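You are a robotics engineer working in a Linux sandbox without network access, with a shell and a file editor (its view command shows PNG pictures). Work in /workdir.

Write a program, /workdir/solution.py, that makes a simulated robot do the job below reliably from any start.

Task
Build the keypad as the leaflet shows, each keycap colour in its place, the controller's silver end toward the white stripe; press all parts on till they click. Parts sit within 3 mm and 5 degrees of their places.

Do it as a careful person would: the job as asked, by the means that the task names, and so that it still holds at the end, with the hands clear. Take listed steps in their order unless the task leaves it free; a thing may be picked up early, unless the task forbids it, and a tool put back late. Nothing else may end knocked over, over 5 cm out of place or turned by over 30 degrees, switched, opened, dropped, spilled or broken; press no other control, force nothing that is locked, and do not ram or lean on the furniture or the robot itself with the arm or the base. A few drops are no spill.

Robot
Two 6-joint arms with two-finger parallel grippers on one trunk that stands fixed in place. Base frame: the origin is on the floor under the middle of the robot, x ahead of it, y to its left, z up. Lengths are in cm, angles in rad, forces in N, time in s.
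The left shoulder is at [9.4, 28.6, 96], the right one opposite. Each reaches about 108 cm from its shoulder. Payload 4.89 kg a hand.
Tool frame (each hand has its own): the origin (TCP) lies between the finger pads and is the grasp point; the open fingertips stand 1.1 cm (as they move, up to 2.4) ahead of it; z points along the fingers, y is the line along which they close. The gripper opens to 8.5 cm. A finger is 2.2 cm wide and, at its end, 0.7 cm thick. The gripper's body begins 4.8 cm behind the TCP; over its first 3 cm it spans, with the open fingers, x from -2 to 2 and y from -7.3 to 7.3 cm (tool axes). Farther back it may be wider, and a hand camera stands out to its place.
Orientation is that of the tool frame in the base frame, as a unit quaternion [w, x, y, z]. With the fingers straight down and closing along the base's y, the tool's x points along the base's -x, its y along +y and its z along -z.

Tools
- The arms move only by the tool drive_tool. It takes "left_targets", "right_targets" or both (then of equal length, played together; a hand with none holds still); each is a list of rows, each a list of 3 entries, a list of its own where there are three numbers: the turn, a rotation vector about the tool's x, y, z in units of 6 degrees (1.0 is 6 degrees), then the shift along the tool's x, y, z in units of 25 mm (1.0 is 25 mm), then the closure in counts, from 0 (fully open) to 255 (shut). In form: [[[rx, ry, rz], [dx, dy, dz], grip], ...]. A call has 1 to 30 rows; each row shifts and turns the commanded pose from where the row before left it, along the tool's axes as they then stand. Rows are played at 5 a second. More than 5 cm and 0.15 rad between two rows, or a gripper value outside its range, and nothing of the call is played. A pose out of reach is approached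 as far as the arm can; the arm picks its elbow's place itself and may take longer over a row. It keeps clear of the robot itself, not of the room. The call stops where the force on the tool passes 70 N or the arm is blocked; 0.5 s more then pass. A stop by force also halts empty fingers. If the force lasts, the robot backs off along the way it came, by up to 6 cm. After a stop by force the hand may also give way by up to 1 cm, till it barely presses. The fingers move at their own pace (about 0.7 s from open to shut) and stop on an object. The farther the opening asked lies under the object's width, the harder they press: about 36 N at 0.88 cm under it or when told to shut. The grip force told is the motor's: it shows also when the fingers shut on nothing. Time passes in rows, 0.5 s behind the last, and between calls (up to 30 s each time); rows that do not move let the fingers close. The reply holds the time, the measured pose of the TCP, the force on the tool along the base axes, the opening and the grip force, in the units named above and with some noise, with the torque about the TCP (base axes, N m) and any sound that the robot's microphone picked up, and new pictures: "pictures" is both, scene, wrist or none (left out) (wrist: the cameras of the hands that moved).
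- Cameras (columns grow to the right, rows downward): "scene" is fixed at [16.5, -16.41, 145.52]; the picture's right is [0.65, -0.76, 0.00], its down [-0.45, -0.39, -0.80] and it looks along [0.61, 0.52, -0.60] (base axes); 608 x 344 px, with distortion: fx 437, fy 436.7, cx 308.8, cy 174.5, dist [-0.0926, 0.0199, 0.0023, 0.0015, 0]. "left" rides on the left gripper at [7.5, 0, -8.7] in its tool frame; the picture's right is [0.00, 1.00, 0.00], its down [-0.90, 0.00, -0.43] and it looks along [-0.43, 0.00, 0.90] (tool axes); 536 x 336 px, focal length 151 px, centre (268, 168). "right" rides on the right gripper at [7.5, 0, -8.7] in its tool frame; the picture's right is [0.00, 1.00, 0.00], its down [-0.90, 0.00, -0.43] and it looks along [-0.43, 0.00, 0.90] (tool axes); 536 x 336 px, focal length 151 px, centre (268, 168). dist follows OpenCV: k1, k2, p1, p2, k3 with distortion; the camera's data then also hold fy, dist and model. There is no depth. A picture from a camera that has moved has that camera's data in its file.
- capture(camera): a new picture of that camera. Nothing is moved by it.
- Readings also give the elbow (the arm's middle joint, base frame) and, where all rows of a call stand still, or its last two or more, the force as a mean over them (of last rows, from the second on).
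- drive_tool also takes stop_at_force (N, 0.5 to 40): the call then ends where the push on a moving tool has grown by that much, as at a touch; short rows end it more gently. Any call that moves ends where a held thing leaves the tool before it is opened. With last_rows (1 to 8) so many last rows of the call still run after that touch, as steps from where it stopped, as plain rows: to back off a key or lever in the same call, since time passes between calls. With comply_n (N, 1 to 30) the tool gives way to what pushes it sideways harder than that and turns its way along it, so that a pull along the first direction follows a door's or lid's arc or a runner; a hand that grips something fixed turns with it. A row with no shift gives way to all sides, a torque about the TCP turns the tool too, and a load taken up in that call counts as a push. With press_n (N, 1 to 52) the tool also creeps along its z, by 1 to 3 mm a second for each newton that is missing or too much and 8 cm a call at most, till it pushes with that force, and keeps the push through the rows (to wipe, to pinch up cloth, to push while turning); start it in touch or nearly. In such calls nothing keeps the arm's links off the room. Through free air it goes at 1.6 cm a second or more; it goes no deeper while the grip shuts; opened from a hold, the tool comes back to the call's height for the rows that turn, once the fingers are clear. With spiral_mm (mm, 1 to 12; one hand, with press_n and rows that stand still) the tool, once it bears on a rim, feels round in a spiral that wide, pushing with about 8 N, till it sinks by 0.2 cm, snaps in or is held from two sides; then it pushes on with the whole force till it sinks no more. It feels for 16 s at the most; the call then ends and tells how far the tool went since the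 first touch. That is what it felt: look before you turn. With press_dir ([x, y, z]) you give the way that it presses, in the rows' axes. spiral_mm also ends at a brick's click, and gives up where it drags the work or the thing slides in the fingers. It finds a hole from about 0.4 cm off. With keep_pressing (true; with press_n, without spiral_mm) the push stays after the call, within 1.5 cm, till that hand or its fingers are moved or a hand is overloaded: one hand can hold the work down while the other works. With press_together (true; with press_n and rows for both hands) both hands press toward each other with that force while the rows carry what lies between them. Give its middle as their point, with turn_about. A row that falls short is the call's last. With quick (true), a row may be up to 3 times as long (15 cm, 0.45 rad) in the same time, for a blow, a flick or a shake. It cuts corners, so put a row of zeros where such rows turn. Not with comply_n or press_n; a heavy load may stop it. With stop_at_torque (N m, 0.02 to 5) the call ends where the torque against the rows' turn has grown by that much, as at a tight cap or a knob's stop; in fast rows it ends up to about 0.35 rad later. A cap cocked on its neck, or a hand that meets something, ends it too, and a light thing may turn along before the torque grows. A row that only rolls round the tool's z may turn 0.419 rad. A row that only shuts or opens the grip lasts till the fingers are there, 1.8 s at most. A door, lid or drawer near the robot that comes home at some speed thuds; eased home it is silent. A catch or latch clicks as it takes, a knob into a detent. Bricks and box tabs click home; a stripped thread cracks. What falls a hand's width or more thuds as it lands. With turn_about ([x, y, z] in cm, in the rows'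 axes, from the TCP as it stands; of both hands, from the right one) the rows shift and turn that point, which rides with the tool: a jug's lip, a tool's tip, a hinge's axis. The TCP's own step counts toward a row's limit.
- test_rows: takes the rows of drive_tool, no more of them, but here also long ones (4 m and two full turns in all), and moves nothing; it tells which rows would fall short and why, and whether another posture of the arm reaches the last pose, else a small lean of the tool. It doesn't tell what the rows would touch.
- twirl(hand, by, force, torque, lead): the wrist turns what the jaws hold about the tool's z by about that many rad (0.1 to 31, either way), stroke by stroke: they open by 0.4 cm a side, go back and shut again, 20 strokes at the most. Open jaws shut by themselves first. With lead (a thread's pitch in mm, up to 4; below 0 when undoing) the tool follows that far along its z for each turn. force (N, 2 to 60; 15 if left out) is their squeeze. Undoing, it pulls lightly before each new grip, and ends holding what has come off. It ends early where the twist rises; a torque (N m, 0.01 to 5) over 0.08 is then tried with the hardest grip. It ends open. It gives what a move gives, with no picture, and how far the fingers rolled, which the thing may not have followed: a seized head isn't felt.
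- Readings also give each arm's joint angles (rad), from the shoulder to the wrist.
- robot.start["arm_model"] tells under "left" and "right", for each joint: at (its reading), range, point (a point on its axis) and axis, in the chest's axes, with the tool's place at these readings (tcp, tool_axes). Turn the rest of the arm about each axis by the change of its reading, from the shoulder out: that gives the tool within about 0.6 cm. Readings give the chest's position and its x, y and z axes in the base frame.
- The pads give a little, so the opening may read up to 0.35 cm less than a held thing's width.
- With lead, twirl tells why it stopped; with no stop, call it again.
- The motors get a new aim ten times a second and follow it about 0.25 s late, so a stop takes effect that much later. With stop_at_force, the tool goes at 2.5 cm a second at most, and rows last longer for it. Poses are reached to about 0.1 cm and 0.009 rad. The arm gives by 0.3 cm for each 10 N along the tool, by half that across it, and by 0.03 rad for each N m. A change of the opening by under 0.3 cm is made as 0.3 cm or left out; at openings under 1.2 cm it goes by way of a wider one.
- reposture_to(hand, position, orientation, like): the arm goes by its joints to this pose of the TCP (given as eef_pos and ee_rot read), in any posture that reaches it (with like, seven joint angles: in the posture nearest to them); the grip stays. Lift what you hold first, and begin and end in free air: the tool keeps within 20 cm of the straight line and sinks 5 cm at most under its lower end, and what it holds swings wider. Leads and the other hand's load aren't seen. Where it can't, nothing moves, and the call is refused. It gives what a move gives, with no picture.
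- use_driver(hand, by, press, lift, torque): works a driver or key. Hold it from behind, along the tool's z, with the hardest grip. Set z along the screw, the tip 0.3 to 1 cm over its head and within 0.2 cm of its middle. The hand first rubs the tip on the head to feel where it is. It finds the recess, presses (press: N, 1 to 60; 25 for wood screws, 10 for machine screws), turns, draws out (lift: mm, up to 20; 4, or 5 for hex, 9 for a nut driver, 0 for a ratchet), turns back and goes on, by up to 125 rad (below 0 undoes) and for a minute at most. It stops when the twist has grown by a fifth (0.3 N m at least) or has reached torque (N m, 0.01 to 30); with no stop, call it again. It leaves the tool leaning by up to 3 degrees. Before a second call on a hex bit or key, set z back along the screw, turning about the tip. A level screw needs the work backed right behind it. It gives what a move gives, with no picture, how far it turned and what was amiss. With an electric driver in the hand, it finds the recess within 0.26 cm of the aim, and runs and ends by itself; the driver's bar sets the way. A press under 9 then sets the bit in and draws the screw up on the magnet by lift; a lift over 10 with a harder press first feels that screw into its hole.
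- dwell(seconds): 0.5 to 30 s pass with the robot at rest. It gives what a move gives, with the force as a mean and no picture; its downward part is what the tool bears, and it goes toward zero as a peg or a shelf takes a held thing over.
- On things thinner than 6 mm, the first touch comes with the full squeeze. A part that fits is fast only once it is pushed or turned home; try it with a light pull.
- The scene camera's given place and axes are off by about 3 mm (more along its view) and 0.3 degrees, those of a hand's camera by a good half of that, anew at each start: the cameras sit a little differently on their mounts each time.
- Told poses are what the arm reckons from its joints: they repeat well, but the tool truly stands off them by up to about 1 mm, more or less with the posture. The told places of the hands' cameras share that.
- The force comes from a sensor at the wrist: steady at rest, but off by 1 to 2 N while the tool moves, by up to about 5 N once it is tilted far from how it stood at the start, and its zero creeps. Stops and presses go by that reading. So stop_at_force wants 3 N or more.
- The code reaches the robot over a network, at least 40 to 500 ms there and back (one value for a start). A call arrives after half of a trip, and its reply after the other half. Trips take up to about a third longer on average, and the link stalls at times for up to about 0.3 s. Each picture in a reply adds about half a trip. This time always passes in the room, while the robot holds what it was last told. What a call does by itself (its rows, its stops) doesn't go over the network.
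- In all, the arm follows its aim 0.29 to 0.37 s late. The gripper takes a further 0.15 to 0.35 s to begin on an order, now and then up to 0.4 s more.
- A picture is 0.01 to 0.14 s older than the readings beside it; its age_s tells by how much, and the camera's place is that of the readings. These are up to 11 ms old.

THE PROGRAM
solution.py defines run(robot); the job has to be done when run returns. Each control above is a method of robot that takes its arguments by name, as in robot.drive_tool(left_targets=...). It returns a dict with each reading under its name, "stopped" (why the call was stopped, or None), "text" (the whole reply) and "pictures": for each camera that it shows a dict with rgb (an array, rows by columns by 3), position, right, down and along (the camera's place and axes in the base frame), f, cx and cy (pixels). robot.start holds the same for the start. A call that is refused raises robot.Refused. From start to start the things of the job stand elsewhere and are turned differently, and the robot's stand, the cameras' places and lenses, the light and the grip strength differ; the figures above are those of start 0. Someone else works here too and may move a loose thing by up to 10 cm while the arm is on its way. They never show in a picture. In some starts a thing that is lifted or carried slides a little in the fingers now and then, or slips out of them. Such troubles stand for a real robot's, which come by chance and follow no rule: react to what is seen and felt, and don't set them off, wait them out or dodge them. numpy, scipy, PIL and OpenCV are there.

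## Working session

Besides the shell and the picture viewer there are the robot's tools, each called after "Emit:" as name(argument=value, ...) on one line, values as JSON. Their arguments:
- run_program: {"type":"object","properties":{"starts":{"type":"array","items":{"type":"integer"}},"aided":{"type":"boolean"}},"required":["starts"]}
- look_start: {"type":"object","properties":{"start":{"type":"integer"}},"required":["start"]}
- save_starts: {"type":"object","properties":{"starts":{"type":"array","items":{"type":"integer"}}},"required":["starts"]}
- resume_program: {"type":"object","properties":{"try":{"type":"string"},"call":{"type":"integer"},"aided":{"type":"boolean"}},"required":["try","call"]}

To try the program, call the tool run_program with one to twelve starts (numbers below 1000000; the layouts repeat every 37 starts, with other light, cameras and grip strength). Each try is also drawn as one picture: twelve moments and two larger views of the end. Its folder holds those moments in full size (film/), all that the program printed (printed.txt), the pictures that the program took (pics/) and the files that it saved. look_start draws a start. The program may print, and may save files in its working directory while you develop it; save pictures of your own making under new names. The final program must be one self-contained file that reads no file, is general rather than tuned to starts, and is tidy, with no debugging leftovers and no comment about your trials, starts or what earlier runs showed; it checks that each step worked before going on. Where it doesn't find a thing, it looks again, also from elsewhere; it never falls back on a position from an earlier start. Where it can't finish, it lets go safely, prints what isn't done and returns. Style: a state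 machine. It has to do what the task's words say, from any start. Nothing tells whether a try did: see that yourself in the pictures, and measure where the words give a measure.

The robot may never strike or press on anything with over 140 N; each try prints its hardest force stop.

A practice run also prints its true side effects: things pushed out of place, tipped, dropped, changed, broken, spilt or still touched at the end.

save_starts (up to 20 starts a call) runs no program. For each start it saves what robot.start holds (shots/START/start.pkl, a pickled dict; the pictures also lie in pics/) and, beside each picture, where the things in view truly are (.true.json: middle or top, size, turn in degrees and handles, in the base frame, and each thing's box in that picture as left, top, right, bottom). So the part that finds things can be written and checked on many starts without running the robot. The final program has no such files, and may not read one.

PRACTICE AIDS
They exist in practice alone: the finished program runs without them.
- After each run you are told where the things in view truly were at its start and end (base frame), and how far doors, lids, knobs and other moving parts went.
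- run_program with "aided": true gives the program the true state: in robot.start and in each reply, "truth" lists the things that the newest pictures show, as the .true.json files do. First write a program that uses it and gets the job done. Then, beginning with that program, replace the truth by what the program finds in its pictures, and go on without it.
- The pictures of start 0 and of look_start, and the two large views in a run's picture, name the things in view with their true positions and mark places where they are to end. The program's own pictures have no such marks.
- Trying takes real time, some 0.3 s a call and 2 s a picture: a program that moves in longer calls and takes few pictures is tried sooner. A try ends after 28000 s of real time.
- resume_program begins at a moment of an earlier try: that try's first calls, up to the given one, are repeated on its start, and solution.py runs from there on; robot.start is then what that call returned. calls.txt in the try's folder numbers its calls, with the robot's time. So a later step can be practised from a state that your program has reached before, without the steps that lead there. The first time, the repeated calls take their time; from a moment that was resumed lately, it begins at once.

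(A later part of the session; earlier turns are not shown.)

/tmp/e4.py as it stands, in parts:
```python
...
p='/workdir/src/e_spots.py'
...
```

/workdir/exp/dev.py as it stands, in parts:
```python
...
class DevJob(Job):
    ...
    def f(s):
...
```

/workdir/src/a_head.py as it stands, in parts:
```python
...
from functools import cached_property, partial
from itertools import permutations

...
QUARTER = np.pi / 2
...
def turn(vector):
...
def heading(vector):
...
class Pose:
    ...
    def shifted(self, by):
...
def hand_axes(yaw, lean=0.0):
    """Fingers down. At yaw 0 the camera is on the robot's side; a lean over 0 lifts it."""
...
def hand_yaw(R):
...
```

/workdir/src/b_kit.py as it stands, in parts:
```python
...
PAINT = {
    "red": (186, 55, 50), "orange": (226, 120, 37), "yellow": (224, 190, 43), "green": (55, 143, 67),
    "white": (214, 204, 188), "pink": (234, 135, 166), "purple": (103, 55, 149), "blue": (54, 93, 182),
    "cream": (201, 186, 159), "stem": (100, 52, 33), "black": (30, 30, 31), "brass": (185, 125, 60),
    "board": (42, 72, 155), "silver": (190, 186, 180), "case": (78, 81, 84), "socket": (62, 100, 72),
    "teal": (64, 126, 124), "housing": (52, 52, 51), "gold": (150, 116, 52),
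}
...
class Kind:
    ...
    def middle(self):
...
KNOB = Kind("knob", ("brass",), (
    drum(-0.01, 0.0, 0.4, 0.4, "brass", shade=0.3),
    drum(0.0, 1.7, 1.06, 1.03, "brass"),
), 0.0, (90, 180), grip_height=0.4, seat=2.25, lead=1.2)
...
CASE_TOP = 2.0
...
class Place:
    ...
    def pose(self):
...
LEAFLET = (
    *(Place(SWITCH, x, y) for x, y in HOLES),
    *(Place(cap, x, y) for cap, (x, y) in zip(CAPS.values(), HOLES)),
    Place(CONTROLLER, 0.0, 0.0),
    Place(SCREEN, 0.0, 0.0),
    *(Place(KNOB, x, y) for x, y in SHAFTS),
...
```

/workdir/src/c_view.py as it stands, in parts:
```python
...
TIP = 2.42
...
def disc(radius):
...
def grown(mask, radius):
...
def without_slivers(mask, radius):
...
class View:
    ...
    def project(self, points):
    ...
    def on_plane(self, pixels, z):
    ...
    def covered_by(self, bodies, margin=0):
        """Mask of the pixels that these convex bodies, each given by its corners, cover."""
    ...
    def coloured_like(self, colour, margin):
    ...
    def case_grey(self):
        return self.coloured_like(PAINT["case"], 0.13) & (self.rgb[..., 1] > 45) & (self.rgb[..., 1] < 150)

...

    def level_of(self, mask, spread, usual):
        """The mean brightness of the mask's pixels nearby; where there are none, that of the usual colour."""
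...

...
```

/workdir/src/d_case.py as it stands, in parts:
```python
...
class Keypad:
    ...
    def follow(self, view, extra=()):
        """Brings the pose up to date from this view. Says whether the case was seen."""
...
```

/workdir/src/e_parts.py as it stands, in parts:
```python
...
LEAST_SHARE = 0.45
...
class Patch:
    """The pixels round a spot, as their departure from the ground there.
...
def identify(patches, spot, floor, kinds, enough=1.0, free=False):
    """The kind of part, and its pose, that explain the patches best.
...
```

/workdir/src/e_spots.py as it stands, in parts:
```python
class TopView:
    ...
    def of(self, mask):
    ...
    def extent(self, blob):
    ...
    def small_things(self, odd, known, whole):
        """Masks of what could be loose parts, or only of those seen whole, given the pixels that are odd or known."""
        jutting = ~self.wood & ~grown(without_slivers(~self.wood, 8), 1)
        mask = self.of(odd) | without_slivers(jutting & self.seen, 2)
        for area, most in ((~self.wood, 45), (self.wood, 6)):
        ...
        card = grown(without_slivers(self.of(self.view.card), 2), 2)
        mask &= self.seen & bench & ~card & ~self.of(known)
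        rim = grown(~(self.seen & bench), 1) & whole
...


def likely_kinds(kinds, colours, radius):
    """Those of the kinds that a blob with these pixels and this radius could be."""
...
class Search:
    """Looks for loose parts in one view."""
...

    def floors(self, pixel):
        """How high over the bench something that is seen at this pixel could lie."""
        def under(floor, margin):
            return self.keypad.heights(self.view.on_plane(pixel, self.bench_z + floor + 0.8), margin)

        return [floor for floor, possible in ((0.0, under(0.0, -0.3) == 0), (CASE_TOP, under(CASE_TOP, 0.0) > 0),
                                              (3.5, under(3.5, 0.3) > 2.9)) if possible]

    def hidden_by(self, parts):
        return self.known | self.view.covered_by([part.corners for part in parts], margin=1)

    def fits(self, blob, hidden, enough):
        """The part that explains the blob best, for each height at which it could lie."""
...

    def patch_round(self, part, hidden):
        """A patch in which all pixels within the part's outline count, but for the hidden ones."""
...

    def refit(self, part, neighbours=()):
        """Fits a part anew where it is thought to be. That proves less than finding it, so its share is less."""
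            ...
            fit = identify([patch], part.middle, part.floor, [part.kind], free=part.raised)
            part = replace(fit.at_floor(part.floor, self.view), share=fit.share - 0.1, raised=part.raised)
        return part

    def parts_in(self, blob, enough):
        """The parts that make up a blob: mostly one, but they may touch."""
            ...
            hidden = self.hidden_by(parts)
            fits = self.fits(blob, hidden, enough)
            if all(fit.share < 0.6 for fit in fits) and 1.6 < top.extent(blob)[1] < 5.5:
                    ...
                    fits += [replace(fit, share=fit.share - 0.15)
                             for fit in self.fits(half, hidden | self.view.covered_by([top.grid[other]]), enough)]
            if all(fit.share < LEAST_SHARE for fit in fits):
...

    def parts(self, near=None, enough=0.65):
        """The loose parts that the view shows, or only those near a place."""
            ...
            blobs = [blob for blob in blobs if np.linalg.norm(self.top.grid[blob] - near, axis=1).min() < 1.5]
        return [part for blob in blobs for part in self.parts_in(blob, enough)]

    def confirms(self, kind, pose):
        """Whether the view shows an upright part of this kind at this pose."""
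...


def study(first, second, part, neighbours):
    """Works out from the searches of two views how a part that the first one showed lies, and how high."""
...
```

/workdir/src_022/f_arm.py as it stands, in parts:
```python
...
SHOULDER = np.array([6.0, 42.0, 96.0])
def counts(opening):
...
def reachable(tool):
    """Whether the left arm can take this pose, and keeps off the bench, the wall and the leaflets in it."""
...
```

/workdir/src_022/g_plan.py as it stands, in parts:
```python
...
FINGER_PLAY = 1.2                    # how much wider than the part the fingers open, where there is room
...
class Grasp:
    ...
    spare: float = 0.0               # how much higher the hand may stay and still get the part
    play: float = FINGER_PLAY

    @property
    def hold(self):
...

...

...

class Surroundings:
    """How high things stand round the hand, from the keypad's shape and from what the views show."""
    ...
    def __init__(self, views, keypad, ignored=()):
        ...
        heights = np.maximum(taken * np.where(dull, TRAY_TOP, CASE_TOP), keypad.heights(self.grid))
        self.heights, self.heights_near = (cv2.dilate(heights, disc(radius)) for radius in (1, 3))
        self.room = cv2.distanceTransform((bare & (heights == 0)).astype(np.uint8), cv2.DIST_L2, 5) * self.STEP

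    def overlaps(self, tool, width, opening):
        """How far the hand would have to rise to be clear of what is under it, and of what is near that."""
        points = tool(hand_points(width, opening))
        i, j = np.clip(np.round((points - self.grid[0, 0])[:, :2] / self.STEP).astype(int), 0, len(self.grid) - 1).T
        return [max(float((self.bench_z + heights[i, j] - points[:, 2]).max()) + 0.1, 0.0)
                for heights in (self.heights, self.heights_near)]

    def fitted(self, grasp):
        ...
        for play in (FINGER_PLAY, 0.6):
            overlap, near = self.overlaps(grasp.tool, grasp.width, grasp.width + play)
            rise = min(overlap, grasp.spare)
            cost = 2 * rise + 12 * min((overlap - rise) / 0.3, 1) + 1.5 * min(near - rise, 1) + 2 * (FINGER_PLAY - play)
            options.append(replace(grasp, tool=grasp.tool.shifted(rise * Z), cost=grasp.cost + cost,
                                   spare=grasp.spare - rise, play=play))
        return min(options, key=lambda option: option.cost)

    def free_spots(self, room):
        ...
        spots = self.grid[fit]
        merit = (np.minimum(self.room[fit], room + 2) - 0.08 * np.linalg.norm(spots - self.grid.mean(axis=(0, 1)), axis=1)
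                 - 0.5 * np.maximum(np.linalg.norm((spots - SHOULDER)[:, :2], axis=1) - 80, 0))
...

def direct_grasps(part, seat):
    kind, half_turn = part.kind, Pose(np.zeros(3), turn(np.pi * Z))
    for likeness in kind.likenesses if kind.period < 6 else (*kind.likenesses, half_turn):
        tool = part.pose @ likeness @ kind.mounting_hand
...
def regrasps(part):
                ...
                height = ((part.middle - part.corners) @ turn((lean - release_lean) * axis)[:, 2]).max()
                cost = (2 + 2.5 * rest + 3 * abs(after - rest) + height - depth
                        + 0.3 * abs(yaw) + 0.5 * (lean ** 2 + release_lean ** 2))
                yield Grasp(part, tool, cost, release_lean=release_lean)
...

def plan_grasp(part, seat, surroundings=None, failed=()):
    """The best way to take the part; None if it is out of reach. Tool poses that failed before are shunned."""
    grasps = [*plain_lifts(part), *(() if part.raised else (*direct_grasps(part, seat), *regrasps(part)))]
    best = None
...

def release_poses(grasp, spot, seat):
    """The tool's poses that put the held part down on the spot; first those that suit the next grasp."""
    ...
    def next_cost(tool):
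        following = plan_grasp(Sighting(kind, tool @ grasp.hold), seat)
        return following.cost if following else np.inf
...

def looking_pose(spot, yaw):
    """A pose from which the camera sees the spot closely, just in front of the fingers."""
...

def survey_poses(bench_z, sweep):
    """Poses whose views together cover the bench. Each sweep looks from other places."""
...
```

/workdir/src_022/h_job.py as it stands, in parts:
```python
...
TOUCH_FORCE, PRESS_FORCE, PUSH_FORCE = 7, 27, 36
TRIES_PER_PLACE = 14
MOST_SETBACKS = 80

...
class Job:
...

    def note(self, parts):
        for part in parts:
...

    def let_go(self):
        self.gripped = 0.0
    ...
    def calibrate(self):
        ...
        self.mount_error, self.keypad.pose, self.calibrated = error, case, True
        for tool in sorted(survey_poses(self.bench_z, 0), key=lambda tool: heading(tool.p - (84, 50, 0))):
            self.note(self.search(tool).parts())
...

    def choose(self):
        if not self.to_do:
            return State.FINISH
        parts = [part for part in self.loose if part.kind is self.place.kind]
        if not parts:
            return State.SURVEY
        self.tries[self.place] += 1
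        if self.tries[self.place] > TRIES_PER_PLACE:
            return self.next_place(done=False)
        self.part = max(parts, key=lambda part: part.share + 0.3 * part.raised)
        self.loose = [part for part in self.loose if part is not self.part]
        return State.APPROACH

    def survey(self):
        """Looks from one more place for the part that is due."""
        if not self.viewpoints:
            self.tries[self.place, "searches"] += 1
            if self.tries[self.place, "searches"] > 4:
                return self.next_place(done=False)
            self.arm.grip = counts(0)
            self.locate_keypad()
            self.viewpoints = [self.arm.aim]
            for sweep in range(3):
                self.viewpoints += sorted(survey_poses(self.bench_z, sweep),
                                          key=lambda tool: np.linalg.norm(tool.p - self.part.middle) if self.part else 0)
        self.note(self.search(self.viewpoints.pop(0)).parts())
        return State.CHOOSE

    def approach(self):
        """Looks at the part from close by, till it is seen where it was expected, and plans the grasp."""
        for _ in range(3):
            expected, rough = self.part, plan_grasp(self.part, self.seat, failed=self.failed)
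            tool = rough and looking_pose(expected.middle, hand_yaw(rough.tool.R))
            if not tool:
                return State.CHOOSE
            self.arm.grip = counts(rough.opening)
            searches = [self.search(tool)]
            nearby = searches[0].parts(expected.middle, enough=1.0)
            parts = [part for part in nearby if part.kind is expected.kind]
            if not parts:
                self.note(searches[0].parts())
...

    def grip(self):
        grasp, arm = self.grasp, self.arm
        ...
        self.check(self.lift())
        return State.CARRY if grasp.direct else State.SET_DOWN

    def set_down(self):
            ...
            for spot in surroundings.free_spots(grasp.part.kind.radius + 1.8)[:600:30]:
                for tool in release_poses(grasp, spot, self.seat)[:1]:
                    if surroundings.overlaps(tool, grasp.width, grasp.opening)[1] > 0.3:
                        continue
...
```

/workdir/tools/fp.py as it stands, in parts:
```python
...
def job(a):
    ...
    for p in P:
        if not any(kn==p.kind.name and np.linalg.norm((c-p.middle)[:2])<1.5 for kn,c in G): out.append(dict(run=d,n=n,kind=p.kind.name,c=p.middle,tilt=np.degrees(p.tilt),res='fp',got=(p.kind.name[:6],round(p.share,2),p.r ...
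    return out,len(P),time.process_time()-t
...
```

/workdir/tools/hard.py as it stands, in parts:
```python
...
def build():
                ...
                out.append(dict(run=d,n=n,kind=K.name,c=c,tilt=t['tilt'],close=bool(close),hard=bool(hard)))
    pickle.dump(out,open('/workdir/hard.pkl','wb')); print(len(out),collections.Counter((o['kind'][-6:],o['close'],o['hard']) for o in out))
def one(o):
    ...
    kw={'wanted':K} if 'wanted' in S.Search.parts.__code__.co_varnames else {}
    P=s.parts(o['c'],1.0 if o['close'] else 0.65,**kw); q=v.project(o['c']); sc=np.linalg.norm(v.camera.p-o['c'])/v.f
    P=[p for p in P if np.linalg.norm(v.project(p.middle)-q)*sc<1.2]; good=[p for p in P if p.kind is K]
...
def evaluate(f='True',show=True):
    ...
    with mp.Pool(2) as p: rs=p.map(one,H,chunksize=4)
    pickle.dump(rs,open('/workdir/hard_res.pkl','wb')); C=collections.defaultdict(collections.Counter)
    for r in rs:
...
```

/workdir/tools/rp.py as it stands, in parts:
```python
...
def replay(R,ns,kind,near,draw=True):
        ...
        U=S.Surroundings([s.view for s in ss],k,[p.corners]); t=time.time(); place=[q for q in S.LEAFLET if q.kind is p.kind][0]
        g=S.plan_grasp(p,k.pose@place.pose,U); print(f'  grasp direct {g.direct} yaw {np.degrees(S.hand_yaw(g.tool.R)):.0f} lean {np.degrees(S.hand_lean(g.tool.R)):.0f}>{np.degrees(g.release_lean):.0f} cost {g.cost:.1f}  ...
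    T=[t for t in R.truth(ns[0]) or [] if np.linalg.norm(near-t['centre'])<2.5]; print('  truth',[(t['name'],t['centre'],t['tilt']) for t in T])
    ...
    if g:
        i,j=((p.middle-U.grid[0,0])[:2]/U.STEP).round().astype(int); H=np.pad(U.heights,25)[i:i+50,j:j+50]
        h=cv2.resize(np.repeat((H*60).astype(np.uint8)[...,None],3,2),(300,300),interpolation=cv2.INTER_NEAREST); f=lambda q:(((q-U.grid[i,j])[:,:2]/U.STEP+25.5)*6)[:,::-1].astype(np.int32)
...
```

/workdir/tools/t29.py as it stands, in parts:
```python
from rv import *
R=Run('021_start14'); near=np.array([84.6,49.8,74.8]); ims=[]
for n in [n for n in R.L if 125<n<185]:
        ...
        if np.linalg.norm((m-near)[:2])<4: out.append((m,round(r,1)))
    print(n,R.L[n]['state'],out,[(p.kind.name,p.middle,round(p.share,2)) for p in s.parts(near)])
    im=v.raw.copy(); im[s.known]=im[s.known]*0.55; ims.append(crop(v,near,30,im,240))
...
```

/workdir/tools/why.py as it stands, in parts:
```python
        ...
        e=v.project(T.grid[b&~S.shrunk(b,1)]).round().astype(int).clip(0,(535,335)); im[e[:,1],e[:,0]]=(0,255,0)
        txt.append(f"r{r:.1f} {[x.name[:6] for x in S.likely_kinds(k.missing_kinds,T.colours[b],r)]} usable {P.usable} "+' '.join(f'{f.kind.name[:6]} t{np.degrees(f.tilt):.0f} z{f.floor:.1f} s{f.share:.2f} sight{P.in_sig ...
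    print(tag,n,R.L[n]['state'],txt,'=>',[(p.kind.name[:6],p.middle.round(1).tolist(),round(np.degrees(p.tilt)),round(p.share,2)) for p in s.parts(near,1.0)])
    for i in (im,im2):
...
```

View /workdir/v/a.png

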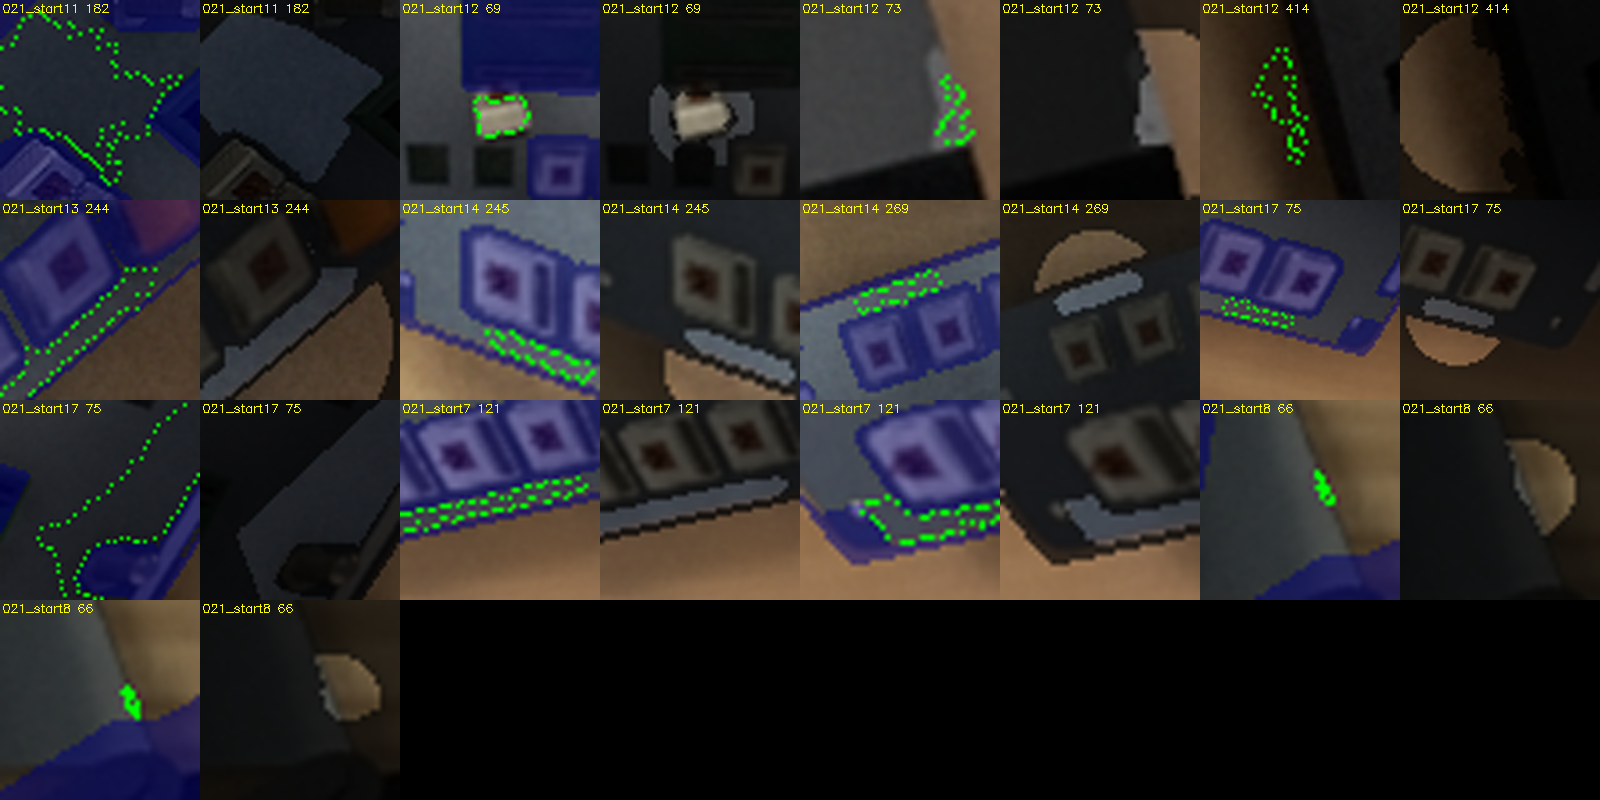

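```bash
cd /workdir/tools && python - <<'EOF'
from sub import *
sub('/workdir/src/c_view.py',
('''        return self.coloured_like(PAINT["case"], 0.13) & (self.rgb''','''        return (self.coloured_like(PAINT["case"], 0.13) | self.coloured_like(PAINT["slate"], 0.12)) & (self.rgb'''),
('''    def level_of(self''','''    def edge_share(self, body):
        """Along how much of a convex body's outline the colour changes."""
        corners = cv2.convexHull(self.project(body).astype(np.float32))[:, 0]
        points, normals = [], []
        for start, step in zip(corners, np.roll(corners, -1, axis=0) - corners):
            length = np.linalg.norm(step)
            points += [start + step * along / length for along in np.arange(0.5, length)]
            normals += [step[::-1] * (1, -1) / length for _ in np.arange(0.5, length)]
        grid = np.float32(np.array(points)[:, None] + np.array(normals)[:, None] * np.arange(-3, 3)[:, None])
        logs = np.log(np.maximum(cv2.remap(self.rgb, grid[..., 0], grid[..., 1], cv2.INTER_LINEAR), 0) + 15)
        return float((np.ptp(logs, axis=1).max(axis=1) > 0.2).mean())

    def level_of(self'''))
sub('/workdir/src/b_kit.py',('"housing": (52, 52, 51),','"slate": (64, 72, 87), "housing": (52, 52, 51),'))
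EOF
cat > t35.py <<'EOF'
from hard import *
F=pickle.load(open('/workdir/hard_res.pkl','rb')); pickle.dump(F,open('/workdir/fp0.pkl','wb'))
F=[f for f in F if not(f['run']=='021_start14' and f['kind'][:4] in('swit','blue'))]
def fj(f):
    R=run(f['run']); v=R.view(f['n']); k=R.keypad(f['n']); k.follow(v); s=S.Search(v,k)
    return [(f['run'][-4:],f['n'],p.kind.name[:5],round(p.share,2),round(v.edge_share(p.corners),2)) for p in s.parts(f['c'],1.0) if np.linalg.norm(v.project(p.middle)-v.project(f['c']))<15]
def tj(o):
    R=run(o['run']); v=R.view(o['n']); k=R.keypad(o['n']); k.follow(v); s=S.Search(v,k)
    return [(o['run'][1:].replace('_start','s'),o['n'],p.kind.name[:5],round(p.share,2),round(v.edge_share(p.corners),2)) for p in s.parts(o['c'],1.0) if p.kind.name==o['kind'] and not p.in_the_open and np.linalg.norm(v.project(p.middle)-v.project(o['c']))<8]
H=[o for o in pickle.load(open('/workdir/hard.pkl','rb')) if o['hard']]
H=[o for o in H if o['c'][2]>75.2 or o['kind']=='screen' or np.linalg.norm(run(o['run']).keypad(o['n']).pose.p[:2]-o['c'][:2])<9]
with mp.Pool(2) as p:
    print(sum(p.map(fj,F,1),[])); T=sum(p.map(tj,H,2),[]); T.sort(key=lambda t:t[4]); print(len(H),len(T),np.quantile([t[4] for t in T],[.05,.1,.25,.5])); print(T[:14])
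EOF
export OMP_NUM_THREADS=1 OPENBLAS_NUM_THREADS=1; time python t35.py
```

```text
[('rt11', 182, 'scree', 0.46, 0.21), ('rt12', 69, 'switc', 0.93, 1.0), ('rt12', 73, 'switc', 0.74, 0.38), ('rt12', 285, 'contr', 0.52, 0.42), ('rt12', 317, 'white', 0.47, 0.67), ('rt12', 414, 'knob', 0.45, 0.43), ('rt13', 244, 'white', 0.71, 0.68), ('rt13', 274, 'white', 0.55, 0.71), ('rt14', 153, 'white', 0.47, 0.84), ('rt14', 153, 'scree', 0.81, 1.0), ('rt14', 161, 'contr', 0.45, 0.75), ('rt14', 241, 'contr', 0.46, 0.79), ('rt14', 245, 'contr', 0.6, 0.66), ('rt14', 269, 'contr', 0.47, 0.49), ('rt14', 285, 'white', 0.52, 0.68), ('rt14', 309, 'scree', 0.58, 0.2), ('rt16', 253, 'contr', 0.48, 0.77), ('rt17', 75, 'contr', 0.67, 0.63), ('rt17', 75, 'scree', 0.54, 0.49), ('rt17', 251, 'contr', 0.53, 0.68), ('art7', 121, 'contr', 0.55, 0.4), ('art7', 121, 'white', 0.74, 0.68), ('art8', 66, 'white', 0.7, 0.26), ('art8', 66, 'white', 0.72, 0.27)]
121 82 [0.86 0.89 0.93 1.  ]
[('18s6', 49, 'switc', 0.57, 0.69), ('22s20', 195, 'switc', 0.87, 0.71), ('21s13', 77, 'switc', 0.9, 0.73), ('21s13', 35, 'switc', 0.89, 0.84), ('22s24', 160, 'switc', 0.64, 0.86), ('22s26', 441, 'scree', 0.84, 0.86), ('22s21', 556, 'scree', 0.47, 0.87), ('22s20', 98, 'switc', 0.87, 0.89), ('22s24', 388, 'green', 0.77, 0.89), ('19s6', 38, 'switc', 0.85, 0.9), ('19s6', 331, 'switc', 0.68, 0.91), ('22s21', 882, 'scree', 0.91, 0.91), ('19s6', 327, 'switc', 0.93, 0.92), ('21s13', 73, 'switc', 0.77, 0.92)]
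real	3m10.687s
user	6m11.602s
sys	0m0.748s
```

```bash
cd /workdir/tools && python - <<'EOF'
from sub import *
sub('/workdir/src/c_view.py',
('''        return (self.coloured_like(PAINT["case"], 0.13) | self.coloured_like(PAINT["slate"], 0.12)) & (self.rgb''','''        return self.coloured_like(PAINT["case"], 0.13) & (self.rgb'''))
sub('/workdir/src/b_kit.py',('"slate": (64, 72, 87), ',''))
sub('/workdir/src/e_spots.py',
('''        jutting = ~self.wood & ~grown(without_slivers(~self.wood, 8), 1)
''','''        known = self.of(known)
        jutting = ~self.wood & ~grown(without_slivers(~self.wood | known, 8), 1)
'''),
('''& ~card & ~self.of(known)''','''& ~card & ~known'''))
between('/workdir/src/e_spots.py','    def fits(self','    def patch_round(','''    def vetted(self, fit):
        """The fit, with less of a share if it lies among other things and its outline doesn't stand out from them."""
        trust = 1.0 if fit.in_the_open else np.clip((self.view.edge_share(fit.corners) - 0.5) / 0.35, 0, 1)
        return replace(fit, share=fit.share * trust)

    def fits(self, blob, hidden, enough):
        """The part that explains the blob best, for each height at which it could lie."""
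        view, (middle, radius) = self.view, self.top.extent(blob)
        kinds, pixel = likely_kinds(self.keypad.missing_kinds, self.top.colours[blob], radius), view.project(middle)
        patch = Patch(view, middle, max(radius, 1.4), hidden, view.covered_by([self.top.grid[blob]]))
        return [self.vetted(replace(identify([patch], view.on_plane(pixel, floor + 0.8), floor, kinds, enough), raised=height > 0))
                for height in self.floors(pixel) for floor in [self.bench_z + height] if kinds and patch.usable and radius < 5.5]

''')
sub('/workdir/src/e_spots.py',('''share=fit.share - 0.1, raised=part.raised)
        return part
''','''share=fit.share - 0.1, raised=part.raised)
        return self.vetted(part)
'''))
sub('/workdir/tools/fp.py',("if not any(kn==","if not(d=='021_start14' and p.kind.name[:4] in('swit','blue') and p.share>.7) and not any(kn=="))
EOF
export OMP_NUM_THREADS=1 OPENBLAS_NUM_THREADS=1; time python fp.py 021 2; python hs.py 1 30
```

```text
223 views 746 sightings 2 false; cpu [ 0.84  2.18 17.04]
2
real	2m45.390s
user	5m22.972s
sys	0m0.592s
```

View /workdir/v/a.png

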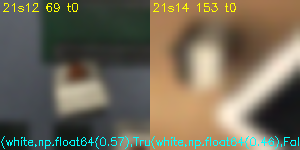

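```bash
cd /workdir/tools && python odd.py 022_start24 260 40 | head -42; python odd.py 022_start21 260 40 | grep screen
```

```text
== 022_start24 Not mounted: switch at (+1.1, -3.8); switch at (+3.3, -3.8); white keycap at (-3.3, -3.8); purple keycap at (+1.1, -3.8); blue keycap at (+3.3, -3.8) calls 735 cpu 323 {'set_down': 4, 'grip!': 13, 'pu
101 switch [65.47 32.87 74.83] t0 s0.82 D y-30 l0>0 c0.5 DROP seat [77.03 37.24]
128 switch [89.65 62.65 74.83] t0 s0.83 D y29 l0>0 c0.5 DROP path [79. 41.61]
139 switch [75.92 44.12 74.69] t102 s0.73 R y92 l56>-34 c5.0
154 switch NOT THERE [68.81 38.51 74.85]
156 switch [72.39 31.5 74.7] t72 s0.70 R y16 l47>-25 c16.8 <touch> !grip(check w2.84)
165 switch NOT THERE [70.7 38.29 74.83]
167 switch [72.4 31.51 74.7] t72 s0.65 R y15 l2>-34 c17.7 <touch> !grip(check w2.68)
176 switch NOT THERE [70.63 38.3 74.83]
178 switch [72.4 31.48 74.7] t72 s0.70 R y15 l47>-25 c19.3 <touch> !grip(check w2.68)
187 switch NOT THERE [70.68 38.3 74.83]
189 switch [72.41 31.49 74.7] t72 s0.70 R y16 l-34>-34 c19.5 <touch> !grip(check w2.68)
198 switch NOT THERE [70.66 38.33 74.83]
200 switch [72.41 31.48 74.7] t72 s0.69 R y16 l2>-34 c20.2 <touch> !grip(check w2.68)
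209 switch NOT THERE [70.61 38.31 74.76]
211 switch [72.4 31.49 74.7] t72 s0.71 R y17 l56>-16 c21.7 <touch> !grip(check w2.68)
220 switch NOT THERE [70.65 38.33 74.76]
222 switch [72.41 31.48 74.7] t72 s0.72 R y15 l47>-25 c16.8 <touch> !grip(check w2.68)
231 switch NOT THERE [70.7 38.28 74.83]
233 switch [72.41 31.47 74.7] t72 s0.72 R y15 l2>-34 c17.7 <touch> !grip(check w2.68)
242 switch NOT THERE [70.63 38.35 74.76]
244 switch [72.4 31.49 74.7] t72 s0.70 R y15 l47>-25 c19.3 <touch> !grip(check w2.68)
253 switch NOT THERE [70.64 38.32 74.83]
255 switch [72.41 31.49 74.7] t72 s0.66 R y15 l-34>-34 c19.5 <touch> !grip(check w2.68)
264 switch NOT THERE [70.62 38.32 74.76]
266 switch [72.42 31.49 74.7] t72 s0.71 R y15 l2>-34 c20.2 <touch> !grip(check w2.68)
275 switch NOT THERE [70.61 38.31 74.76]
277 switch [72.42 31.49 74.7] t72 s0.70 R y15 l47>-25 c21.8 <touch> !grip(check w2.68)
286 switch NOT THERE [70.64 38.35 74.83]
288 switch [72.4 31.49 74.7] t72 s0.66 R y16 l-34>-34 c22.0 <touch> !grip(check w2.68)
312 orange [70.81 29.23 74.55] t0 s0.89 D y31 l0>0 c0.5 DROP rim [73.32 32.58]
323 orange [67.48 35.78 74.79] t93 s0.86 R y-51 l56>-34 c4.0
373 green [86.26 15.77 74.55] t0 s0.91 D y-14 l0>0 c0.4 DROP keypad [81.21 34.51]
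384 green [81.1 34.35 76.97] t35 s0.91 RAISED R y-2 l0>0 c8.7
417 white [92.93 22.13 74.55] t0 s0.90 D y3 l0>0 c0.3 <[425] STOP thud [69.66, 38.16, 82.46] [-0.4, 1.3, -0.8]> DROP near [68.47 37.71]
428 white NOT THERE [73.05 31.34 74.55]
430 white [70.69 38.31 74.55] t0 s0.48 err[47.39 27.01 73.95]t180 D y-3 l0>0 c0.3 p7:0.14 p27:-0.20 !push_home(push_home w0.0) .. .. .. .. .. .. .. .. .. .. .. .. .. .. .. .. .. .. .. .. .. .. .. .. .. .. .. .. .. .. .. .. .. .
659 knob [80.14 17.85 74.8] t0 s0.85 D y6 l0>0 c0.3 DROP near [70.8 31.6]
689 knob [67.5 31.54 74.8] t0 s0.84 D y4 l0>0 c0.3 DROP near [68. 45.23]
702 knob [60.26 45.62 74.94] t90 s0.75 R y77 l-34>56 c3.9 <touch>
== 022_start21 Not mounted: screen at (+0.0, +0.0) calls 928 cpu 242 {'set_down': 17, 'survey': 47, 'grip!': 5, 'push_home!': 1} 
535 screen [68.47 34.19 74.95] t0 s0.95 D y77 l0>0 c0.4 DROP keypad [77.06 31.39] .
550 screen NOT THERE [79.2 29.14 75.47] .
554 screen NOT THERE [79.87 27.58 74.93] .
558 screen NOT THERE [78.71 29.96 77.47] .. .. .
570 screen NOT THERE [78.68 30.04 77.47] .
576 screen NOT THERE [79.62 26.97 74.93] .. .. .. ..
594 screen NOT THERE [78.71 29.93 77.47] .. .
604 screen NOT THERE [79.17 29.13 75.47] .
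610 screen NOT THERE [78.73 29.92 77.47] .
614 screen NOT THERE [79.87 27.58 74.93] .. .. .
626 screen NOT THERE [78.74 30.05 77.47] ..
632 screen NOT THERE [79.63 26.94 74.93] .. .. ..
646 screen NOT THERE [78.71 29.94 77.47] .. ..
658 screen NOT THERE [79.22 29.13 75.47] .
```

```bash
cd /workdir/tools && python rp.py 022_start24 158,160 switch 72.4,31.5,74.7 022_start29 528,530 contro 76.6,29,77.5 022_start21 552,560 screen 78.5,29,77 022_start26 445,449 screen 77.5,44.7,75
```

```text
[158, 160] [('orange keycap', array([70.77, 29.25, 74.55]), 0, 0.89, True, False), ('switch', array([72.4 , 31.48, 74.7 ]), 72, 0.72, True, False)]
  study [72.4  31.51 74.7 ] 72 0.72 False
  grasp direct False yaw 15 lean 47>-25 cost 16.8 tip [72.06 31.42 74.92] play 1.2 spare 0.00 0.08s
  truth [('key switch', [72.5, 31.5, 74.8], 73)]
[528, 530] []
  truth [('controller board', [76.6, 28.9, 77.5], 127), ('red keycap', [74.8, 29.4, 77.3], 0), ('key switch', [74.8, 29.4, 76.1], 0)]
[552, 560] [('screen', array([78.67, 30.07, 77.47]), 90, np.float64(0.91), np.False_, True)]
  study [78.7  30.05 77.5 ] 87 0.95 True
  grasp direct False yaw -25 lean 0>0 cost 10.0 tip [78.7  30.05 77.53] play 1.2 spare 1.06 0.01s
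  truth [('keypad screen', [78.7, 30.0, 77.5], 90)]
[445, 449] [('screen', array([77.43, 44.75, 74.89]), 180, np.float64(0.58), np.False_, False)]
  study [77.39 44.76 74.89] 180 0.77 False
  grasp direct False yaw -99 lean -34>56 cost 9.0 tip [77.34 44.41 74.73] play 1.2 spare 0.00 0.02s
  truth [('keypad screen', [77.5, 44.7, 75.0], 180)]
```

View /workdir/v/a.png

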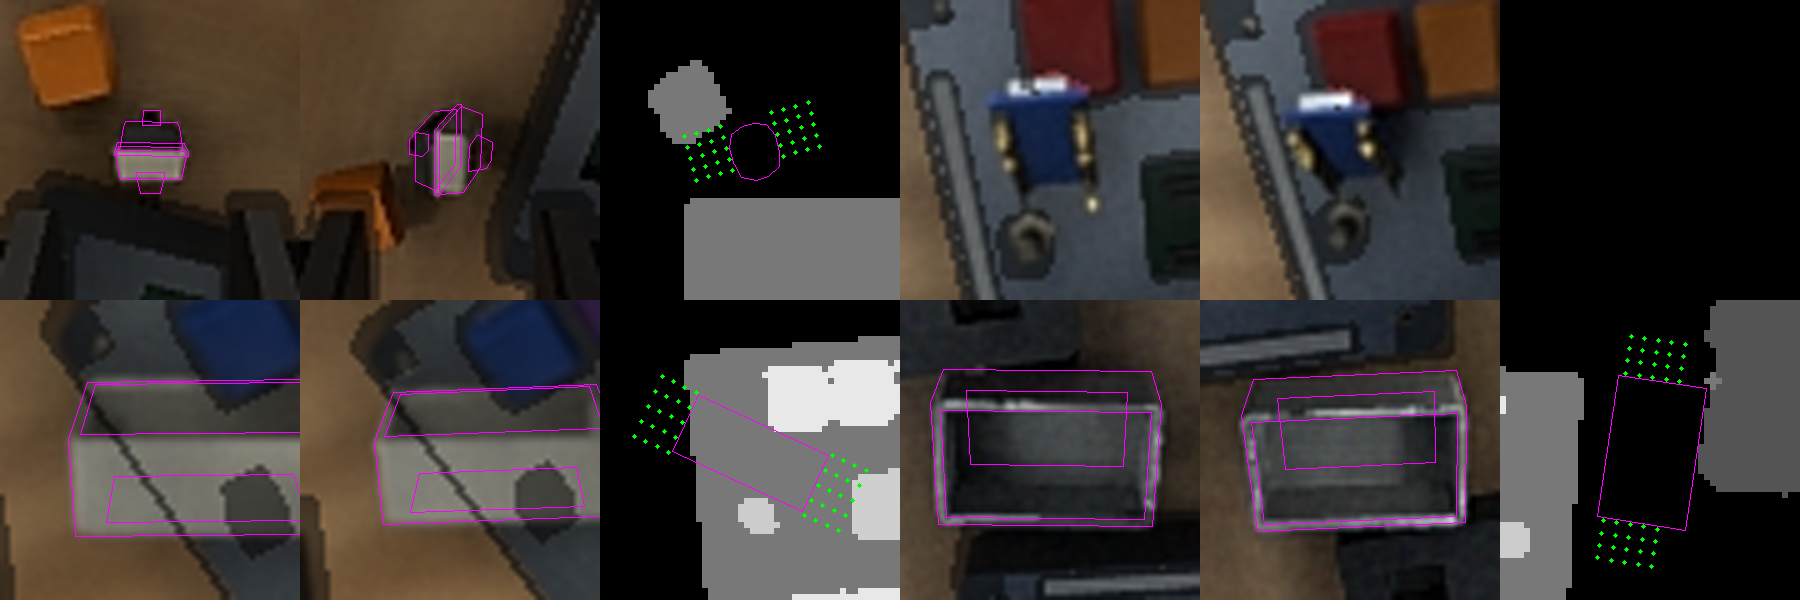

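```bash
cd /workdir/tools && python - <<'EOF'
from sub import *
# --- perception
sub('/workdir/src/e_spots.py',
('''        return [self.vetted(replace(identify([patch], view.on_plane(pixel, floor + 0.8), floor, kinds, enough), raised=height > 0))
                for height in self.floors(pixel) for floor in [self.bench_z + height] if kinds and patch.usable and radius < 5.5]
''','''        if not (kinds and patch.usable and radius < 5.5):
            return []
        enough = 0.75 if hasty and patch.in_the_open else 1.0
        return [self.vetted(replace(identify([patch], view.on_plane(pixel, floor + 0.8), floor, kinds, enough),
                                    raised=floor > self.bench_z)) for floor in self.floors(pixel)]
'''),
('def fits(self, blob, hidden, enough):','def fits(self, blob, hidden, hasty):'),
('def parts_in(self, blob, enough):','def parts_in(self, blob, hasty):'),
('fits = self.fits(blob, hidden, enough)','fits = self.fits(blob, hidden, hasty)'),
('[top.grid[other]]), enough)]','[top.grid[other]]), hasty)]'),
('def parts(self, near=None, enough=0.65):','def parts(self, near=None):'),
('self.parts_in(blob, enough)]','self.parts_in(blob, hasty=near is None)]'),
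('''    def confirms(self''','''    def find_again(self, expected):
        """The part that was seen before as this view shows it, or None; and the other parts near it."""
        def distance(part):
            return np.linalg.norm(self.view.project(part.middle) - self.view.project(expected.middle))

        nearby = sorted(self.parts(expected.middle), key=distance)
        for part in nearby:
            if part.kind is expected.kind:
                return part, [other for other in nearby if other is not part]
        others = [part for part in nearby if distance(part) > 8 or part.share > 0.65]
        part = self.refit(expected, others)
        return part if part.share > LEAST_SHARE else None, others

    def confirms(self'''))
between('/workdir/src/e_spots.py','    def floors(self','    def hidden_by(','''    def floors(self, pixel):
        """The heights at which something that is seen at this pixel could lie."""
        def under(height, margin):
            return self.keypad.heights(self.view.on_plane(pixel, self.bench_z + height + 0.8), margin)

        heights = ((0.0, under(0.0, -0.3) == 0), (CASE_TOP, under(CASE_TOP, 0.0) > 0), (3.5, under(3.5, 0.3) > 2.9))
        return [self.bench_z + height for height, possible in heights if possible]

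''')
# --- planning
sub('/workdir/src/g_plan.py',
('''    play: float = FINGER_PLAY
''','''    play: float = FINGER_PLAY
    blocked: bool = False            # whether something may be in the fingers' way
'''),
('''        self.heights, self.heights_near = (cv2.dilate(heights, disc(radius)) for radius in (1, 3))
''','''        self.heights = [cv2.dilate(heights, disc(radius)) for radius in (0, 1, 3)]
'''),
('''        """How far the hand would have to rise to be clear of what is under it, and of what is near that."""''',
 '''        """How far the hand would have to rise to be clear of what is under it, at its edge, and near it."""'''),
('''        return [max(float((self.bench_z + heights[i, j] - points[:, 2]).max()) + 0.1, 0.0)
                for heights in (self.heights, self.heights_near)]
''','''        return [max(float((self.bench_z + heights[i, j] - points[:, 2]).max()) + 0.1, 0.0) for heights in self.heights]
'''),
('''            overlap, near = self.overlaps(grasp.tool, grasp.width, grasp.width + play)
            rise = min(overlap, grasp.spare)
            cost = 2 * rise + 12 * min((overlap - rise) / 0.3, 1) + 1.5 * min(near - rise, 1) + 2 * (FINGER_PLAY - play)
            options.append(replace(grasp, tool=grasp.tool.shifted(rise * Z), cost=grasp.cost + cost,
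                                   spare=grasp.spare - rise, play=play))
''','''            overlaps = np.array(self.overlaps(grasp.tool, grasp.width, grasp.width + play))
            rise = min(overlaps[1], grasp.spare)
            in_the_way = np.clip((overlaps - rise) / (0.3, 0.3, 1.0), 0, 1)
            cost = 2 * rise + in_the_way @ (15, 10, 1.5) + 2 * (FINGER_PLAY - play)
            options.append(replace(grasp, tool=grasp.tool.shifted(rise * Z), cost=grasp.cost + cost,
                                   spare=grasp.spare - rise, play=play, blocked=in_the_way[1] > 0.5))
'''),
('np.minimum(self.room[fit], room + 2)','np.minimum(self.room[fit], room + 3)'),
('''                cost = (2 + 2.5 * rest + 3 * abs(after - rest) + height - depth
''','''                cost = (3 + 2.5 * rest + 3 * abs(after - rest) + 4 * max(height - part.kind.middle[2], 0) - depth
'''),
('''def direct_grasps(part, seat):''','''def direct_grasps(part, case):'''),
('''    for likeness in kind.likenesses if kind.period < 6''','''    seat = case @ next(place.pose for place in LEAFLET if place.kind is kind)
    for likeness in kind.likenesses if kind.period < 6'''),
('def plan_grasp(part, seat, surroundings','def plan_grasp(part, case, surroundings'),
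('direct_grasps(part, seat), *regrasps','direct_grasps(part, case), *regrasps'),
('def release_poses(grasp, spot, seat):','def release_poses(grasp, spot, case):'),
('tool @ grasp.hold), seat)','tool @ grasp.hold), case)'))
between('/workdir/src/g_plan.py','def survey_poses(',None,'''def survey_poses(case, sweep):
    """Poses whose views together cover the bench; later sweeps look from other places, and closely at the keypad."""
    aside, yaw = 9.0 * np.sin(2.0 * sweep), min(0.7 * sweep, 1.4) * np.sin(2.0 * sweep)
    near = [Pose(np.array([77.0, y + aside, case.p[2] + 15]), hand_axes(yaw)) for y in (20, 43, 66)]
    far = [Pose(np.array([91.0, y - aside, case.p[2] + 17]), hand_axes(0, -0.35)) for y in (20, 43, 66)]
    close = [Pose(case.p + turn(each * Z) @ (2.0, 0.0, 10.0), hand_axes(each)) for each in (yaw - 1.0, yaw + 1.0) if sweep]
    return [tool for tool in near + far + close if reachable(tool)]
''')
# --- job
J='/workdir/src/h_job.py'
sub(J,('''TRIES_PER_PLACE = 14
''','''TRIES_PER_PLACE = 16
SWEEPS_PER_PLACE = 8
'''),
('survey_poses(self.bench_z, 0)','survey_poses(self.keypad.pose, 0)'),
('''        return State.CARRY if grasp.direct else State.SET_DOWN''','''        return State.CARRY if grasp.direct and grasp.part.kind is self.place.kind else State.SET_DOWN'''),
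('release_poses(grasp, spot, self.seat)','release_poses(grasp, spot, self.keypad.pose)'),
('grasp.opening)[1] > 0.3','grasp.opening)[2] > 0.3'))
between(J,'    def choose(self):','    def grip(self):','''    def choose(self):
        """Picks a sighting of the part that is due. Doubtful ones wait till more of the bench has been searched."""
        def doubt(part):
            return 3 * (part.share < 0.55) + sum(np.linalg.norm(tool(TIP * Z) - part.middle) < 2.5 for tool in self.failed)

        if not self.to_do:
            return State.FINISH
        parts = [part for part in self.loose
                 if part.kind is self.place.kind and doubt(part) < 3 * (1 + self.tries[self.place, "sweeps"])]
        if not parts:
            return State.SURVEY
        self.part = max(parts, key=lambda part: part.share + 0.3 * part.raised)
        return State.APPROACH

    def survey(self):
        """Looks from one more place for the part that is due."""
        sweeps = self.tries[self.place, "sweeps"]
        if sweeps >= SWEEPS_PER_PLACE:
            return self.next_place(done=False)
        self.arm.grip = counts(0)
        if not self.viewpoints:
            here = self.arm.aim.p
            self.viewpoints = sorted(survey_poses(self.keypad.pose, sweeps + 1), key=lambda tool: np.linalg.norm(tool.p - here))
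            self.locate_keypad()
        tool = self.viewpoints.pop(0)
        self.tries[self.place, "sweeps"] += not self.viewpoints
        self.note(self.search(tool).parts())
        return State.CHOOSE

    def approach(self):
        """Looks at the part from close by, till it is seen where it was expected, and plans the grasp."""
        self.forget(self.part)
        self.tries[self.place] += 1
        if self.tries[self.place] > TRIES_PER_PLACE:
            return self.next_place(done=False)
        for _ in range(3):
            expected, rough = self.part, plan_grasp(self.part, self.keypad.pose, failed=self.failed)
            tools = looking_poses(expected.middle, hand_yaw(rough.tool.R)) if rough else []
            if not tools:
                return State.CHOOSE
            if self.tries[self.place] % 2 == 0:
                tools.reverse()
            self.arm.grip = counts(rough.opening)
            searches = [self.search(tools[0])]
            part, neighbours = searches[0].find_again(expected)
            if part is None:
                self.note(searches[0].parts())
                return State.CHOOSE
            self.part = part
            if np.linalg.norm((part.middle - expected.middle)[:2]) < 1.0:
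                break
        plain = part.in_the_open and part.tilt < 0.1 and part.share > 0.65
        if not plain or part.kind is KNOB or self.tries[self.place] > 1:
            searches.append(self.search(tools[-1]))
            self.part = study(*searches, part, neighbours)
        self.grasp = self.plan(self.part, searches)
        if self.grasp and self.grasp.blocked:
            return self.make_way(searches)
        return State.GRIP if self.grasp else State.CHOOSE

    def plan(self, part, searches):
        surroundings = Surroundings([search.view for search in searches], self.keypad, [part.corners])
        return plan_grasp(part, self.keypad.pose, surroundings, self.failed)

    def make_way(self, searches):
        """The part is hemmed in: turns to a loose neighbour that can be taken, if there is one."""
        distances = [(np.linalg.norm(part.middle - self.part.middle), part) for part in searches[0].parts()]
        for distance, part in sorted(distances, key=lambda each: each[0]):
            grasp = 1.0 < distance < part.kind.radius + self.part.kind.radius + 2.0 and self.plan(part, searches)
            if grasp and not grasp.blocked:
                self.note([self.part])
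                self.part = part
                return State.APPROACH
        return State.GRIP

''')
between(J,'    def note(self','    def let_go(','''    def forget(self, part):
        self.loose = [old for old in self.loose if old.kind is not part.kind or np.linalg.norm(old.middle - part.middle) > 1.5]

    def note(self, parts):
        for part in parts:
            self.forget(part)
            self.loose.append(part)

''')
between('/workdir/src/g_plan.py','def looking_pose(','def survey_poses(','''def looking_poses(spot, yaw):
    """Poses from which the camera sees the spot closely, just in front of the fingers: at this yaw, and from the side."""
    outward = [hand_axes(heading(spot - SHOULDER), lean) for lean in np.radians((0, -8, -16, -23))]
    aside = [hand_axes(yaw + each) for each in np.copysign(QUARTER, yaw) * np.array([-1, 1])]
    choices = [[Pose(spot - 6.6 * R[:, 2], R) for R in axes] for axes in ([hand_axes(yaw), *outward], aside + outward[::-1])]
    return [tool for tools in choices for tool in islice(filter(reachable, tools), 1)]


''')
sub('/workdir/src/a_head.py',('import permutations','import islice, permutations'))
# --- tools
sub('/workdir/tools/hard.py',("P=s.parts(o['c'],1.0 if o['close'] else 0.65,**kw)","P=s.parts(o['c'])"))
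sub('/workdir/tools/pairs.py',("parts(o['c'],1.0)","parts(o['c'])"))
sub('/workdir/tools/why.py',("s.fits(b,s.known,1.0)","s.fits(b,s.known,False)"),("s.parts(near,1.0)","s.parts(near)"))
sub('/workdir/tools/rp.py',("parts(near,1.0)","parts(near)"),("k.pose@place.pose,U","k.pose,U"),("U.heights,25","U.heights[1],25"))
EOF
grep -n "seat" ../src/g_plan.py ../src/h_job.py | head -40; python rp.py 022_start24 158,160 switch 72.4,31.5,74.7 022_start24 158,160 orange 70.8,29.2,74.6
```

```text
../src/g_plan.py:92:def mounting_poses(hold, kind, seat):
../src/g_plan.py:93:    """The tool's poses within reach that put a part so held on this seat, the least turned first."""
../src/g_plan.py:94:    tools = [seat @ likeness @ hold.inverse() for likeness in kind.likenesses]
../src/g_plan.py:95:    tools = [tool for tool in tools if abs(tool.R[:, 1] @ (seat @ kind.mounting_hand).R[:, 1]) > 0.99]
../src/g_plan.py:101:    seat = case @ next(place.pose for place in LEAFLET if place.kind is kind)
../src/g_plan.py:106:            for mounting in mounting_poses(tool.inverse() @ part.pose, kind, seat)[:1]:
../src/h_job.py:71:    def seat(self):
../src/h_job.py:309:        """The tool's pose that holds the part so high over its seat; None if the arm can't take it."""
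../src/h_job.py:310:        tools = mounting_poses(self.grasp.hold, self.place.kind, self.seat)
../src/h_job.py:315:        """Brings the part over its seat and then just short of it, with a look at the keypad each time."""
../src/h_job.py:316:        high, low = 4.9 - self.place.kind.seat, self.place.kind.lead + 0.4
../src/h_job.py:344:            return (self.arm.pose @ self.grasp.hold).p[2] - self.seat.p[2]
../src/h_job.py:366:        if not self.search(Pose(self.seat(kind.middle) + 6.8 * Z, R)).confirms(kind, self.seat):
../src/h_job.py:368:        home = Pose(self.seat.p + (kind.size[2] + TIP) * Z, R)
../src/h_job.py:371:        seated = self.arm.clicked or abs(self.arm.pose.p[2] - home.p[2]) < 0.15
../src/h_job.py:373:        if not seated:
[158, 160] [('orange keycap', array([70.77, 29.25, 74.55]), 0, 0.89, True, np.False_), ('switch', array([72.4 , 31.48, 74.7 ]), 72, 0.72, True, np.False_)]
  study [72.4  31.51 74.7 ] 72 0.72 False
  grasp direct False yaw -52 lean 12>12 cost 29.5 tip [71.68 32.44 75.17] play 1.2 spare 0.00 0.09s
  truth [('key switch', [72.5, 31.5, 74.8], 73)]
[158, 160] [('orange keycap', array([70.77, 29.25, 74.55]), 0, 0.89, True, np.False_)]
  study [70.78 29.26 74.55] 0 0.83 False
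  grasp direct True yaw 30 lean 0>0 cost 0.5 tip [70.78 29.26 74.24] play 1.2 spare 0.00 0.01s
  truth [('orange keycap', [70.9, 29.3, 74.6], 0)]
```

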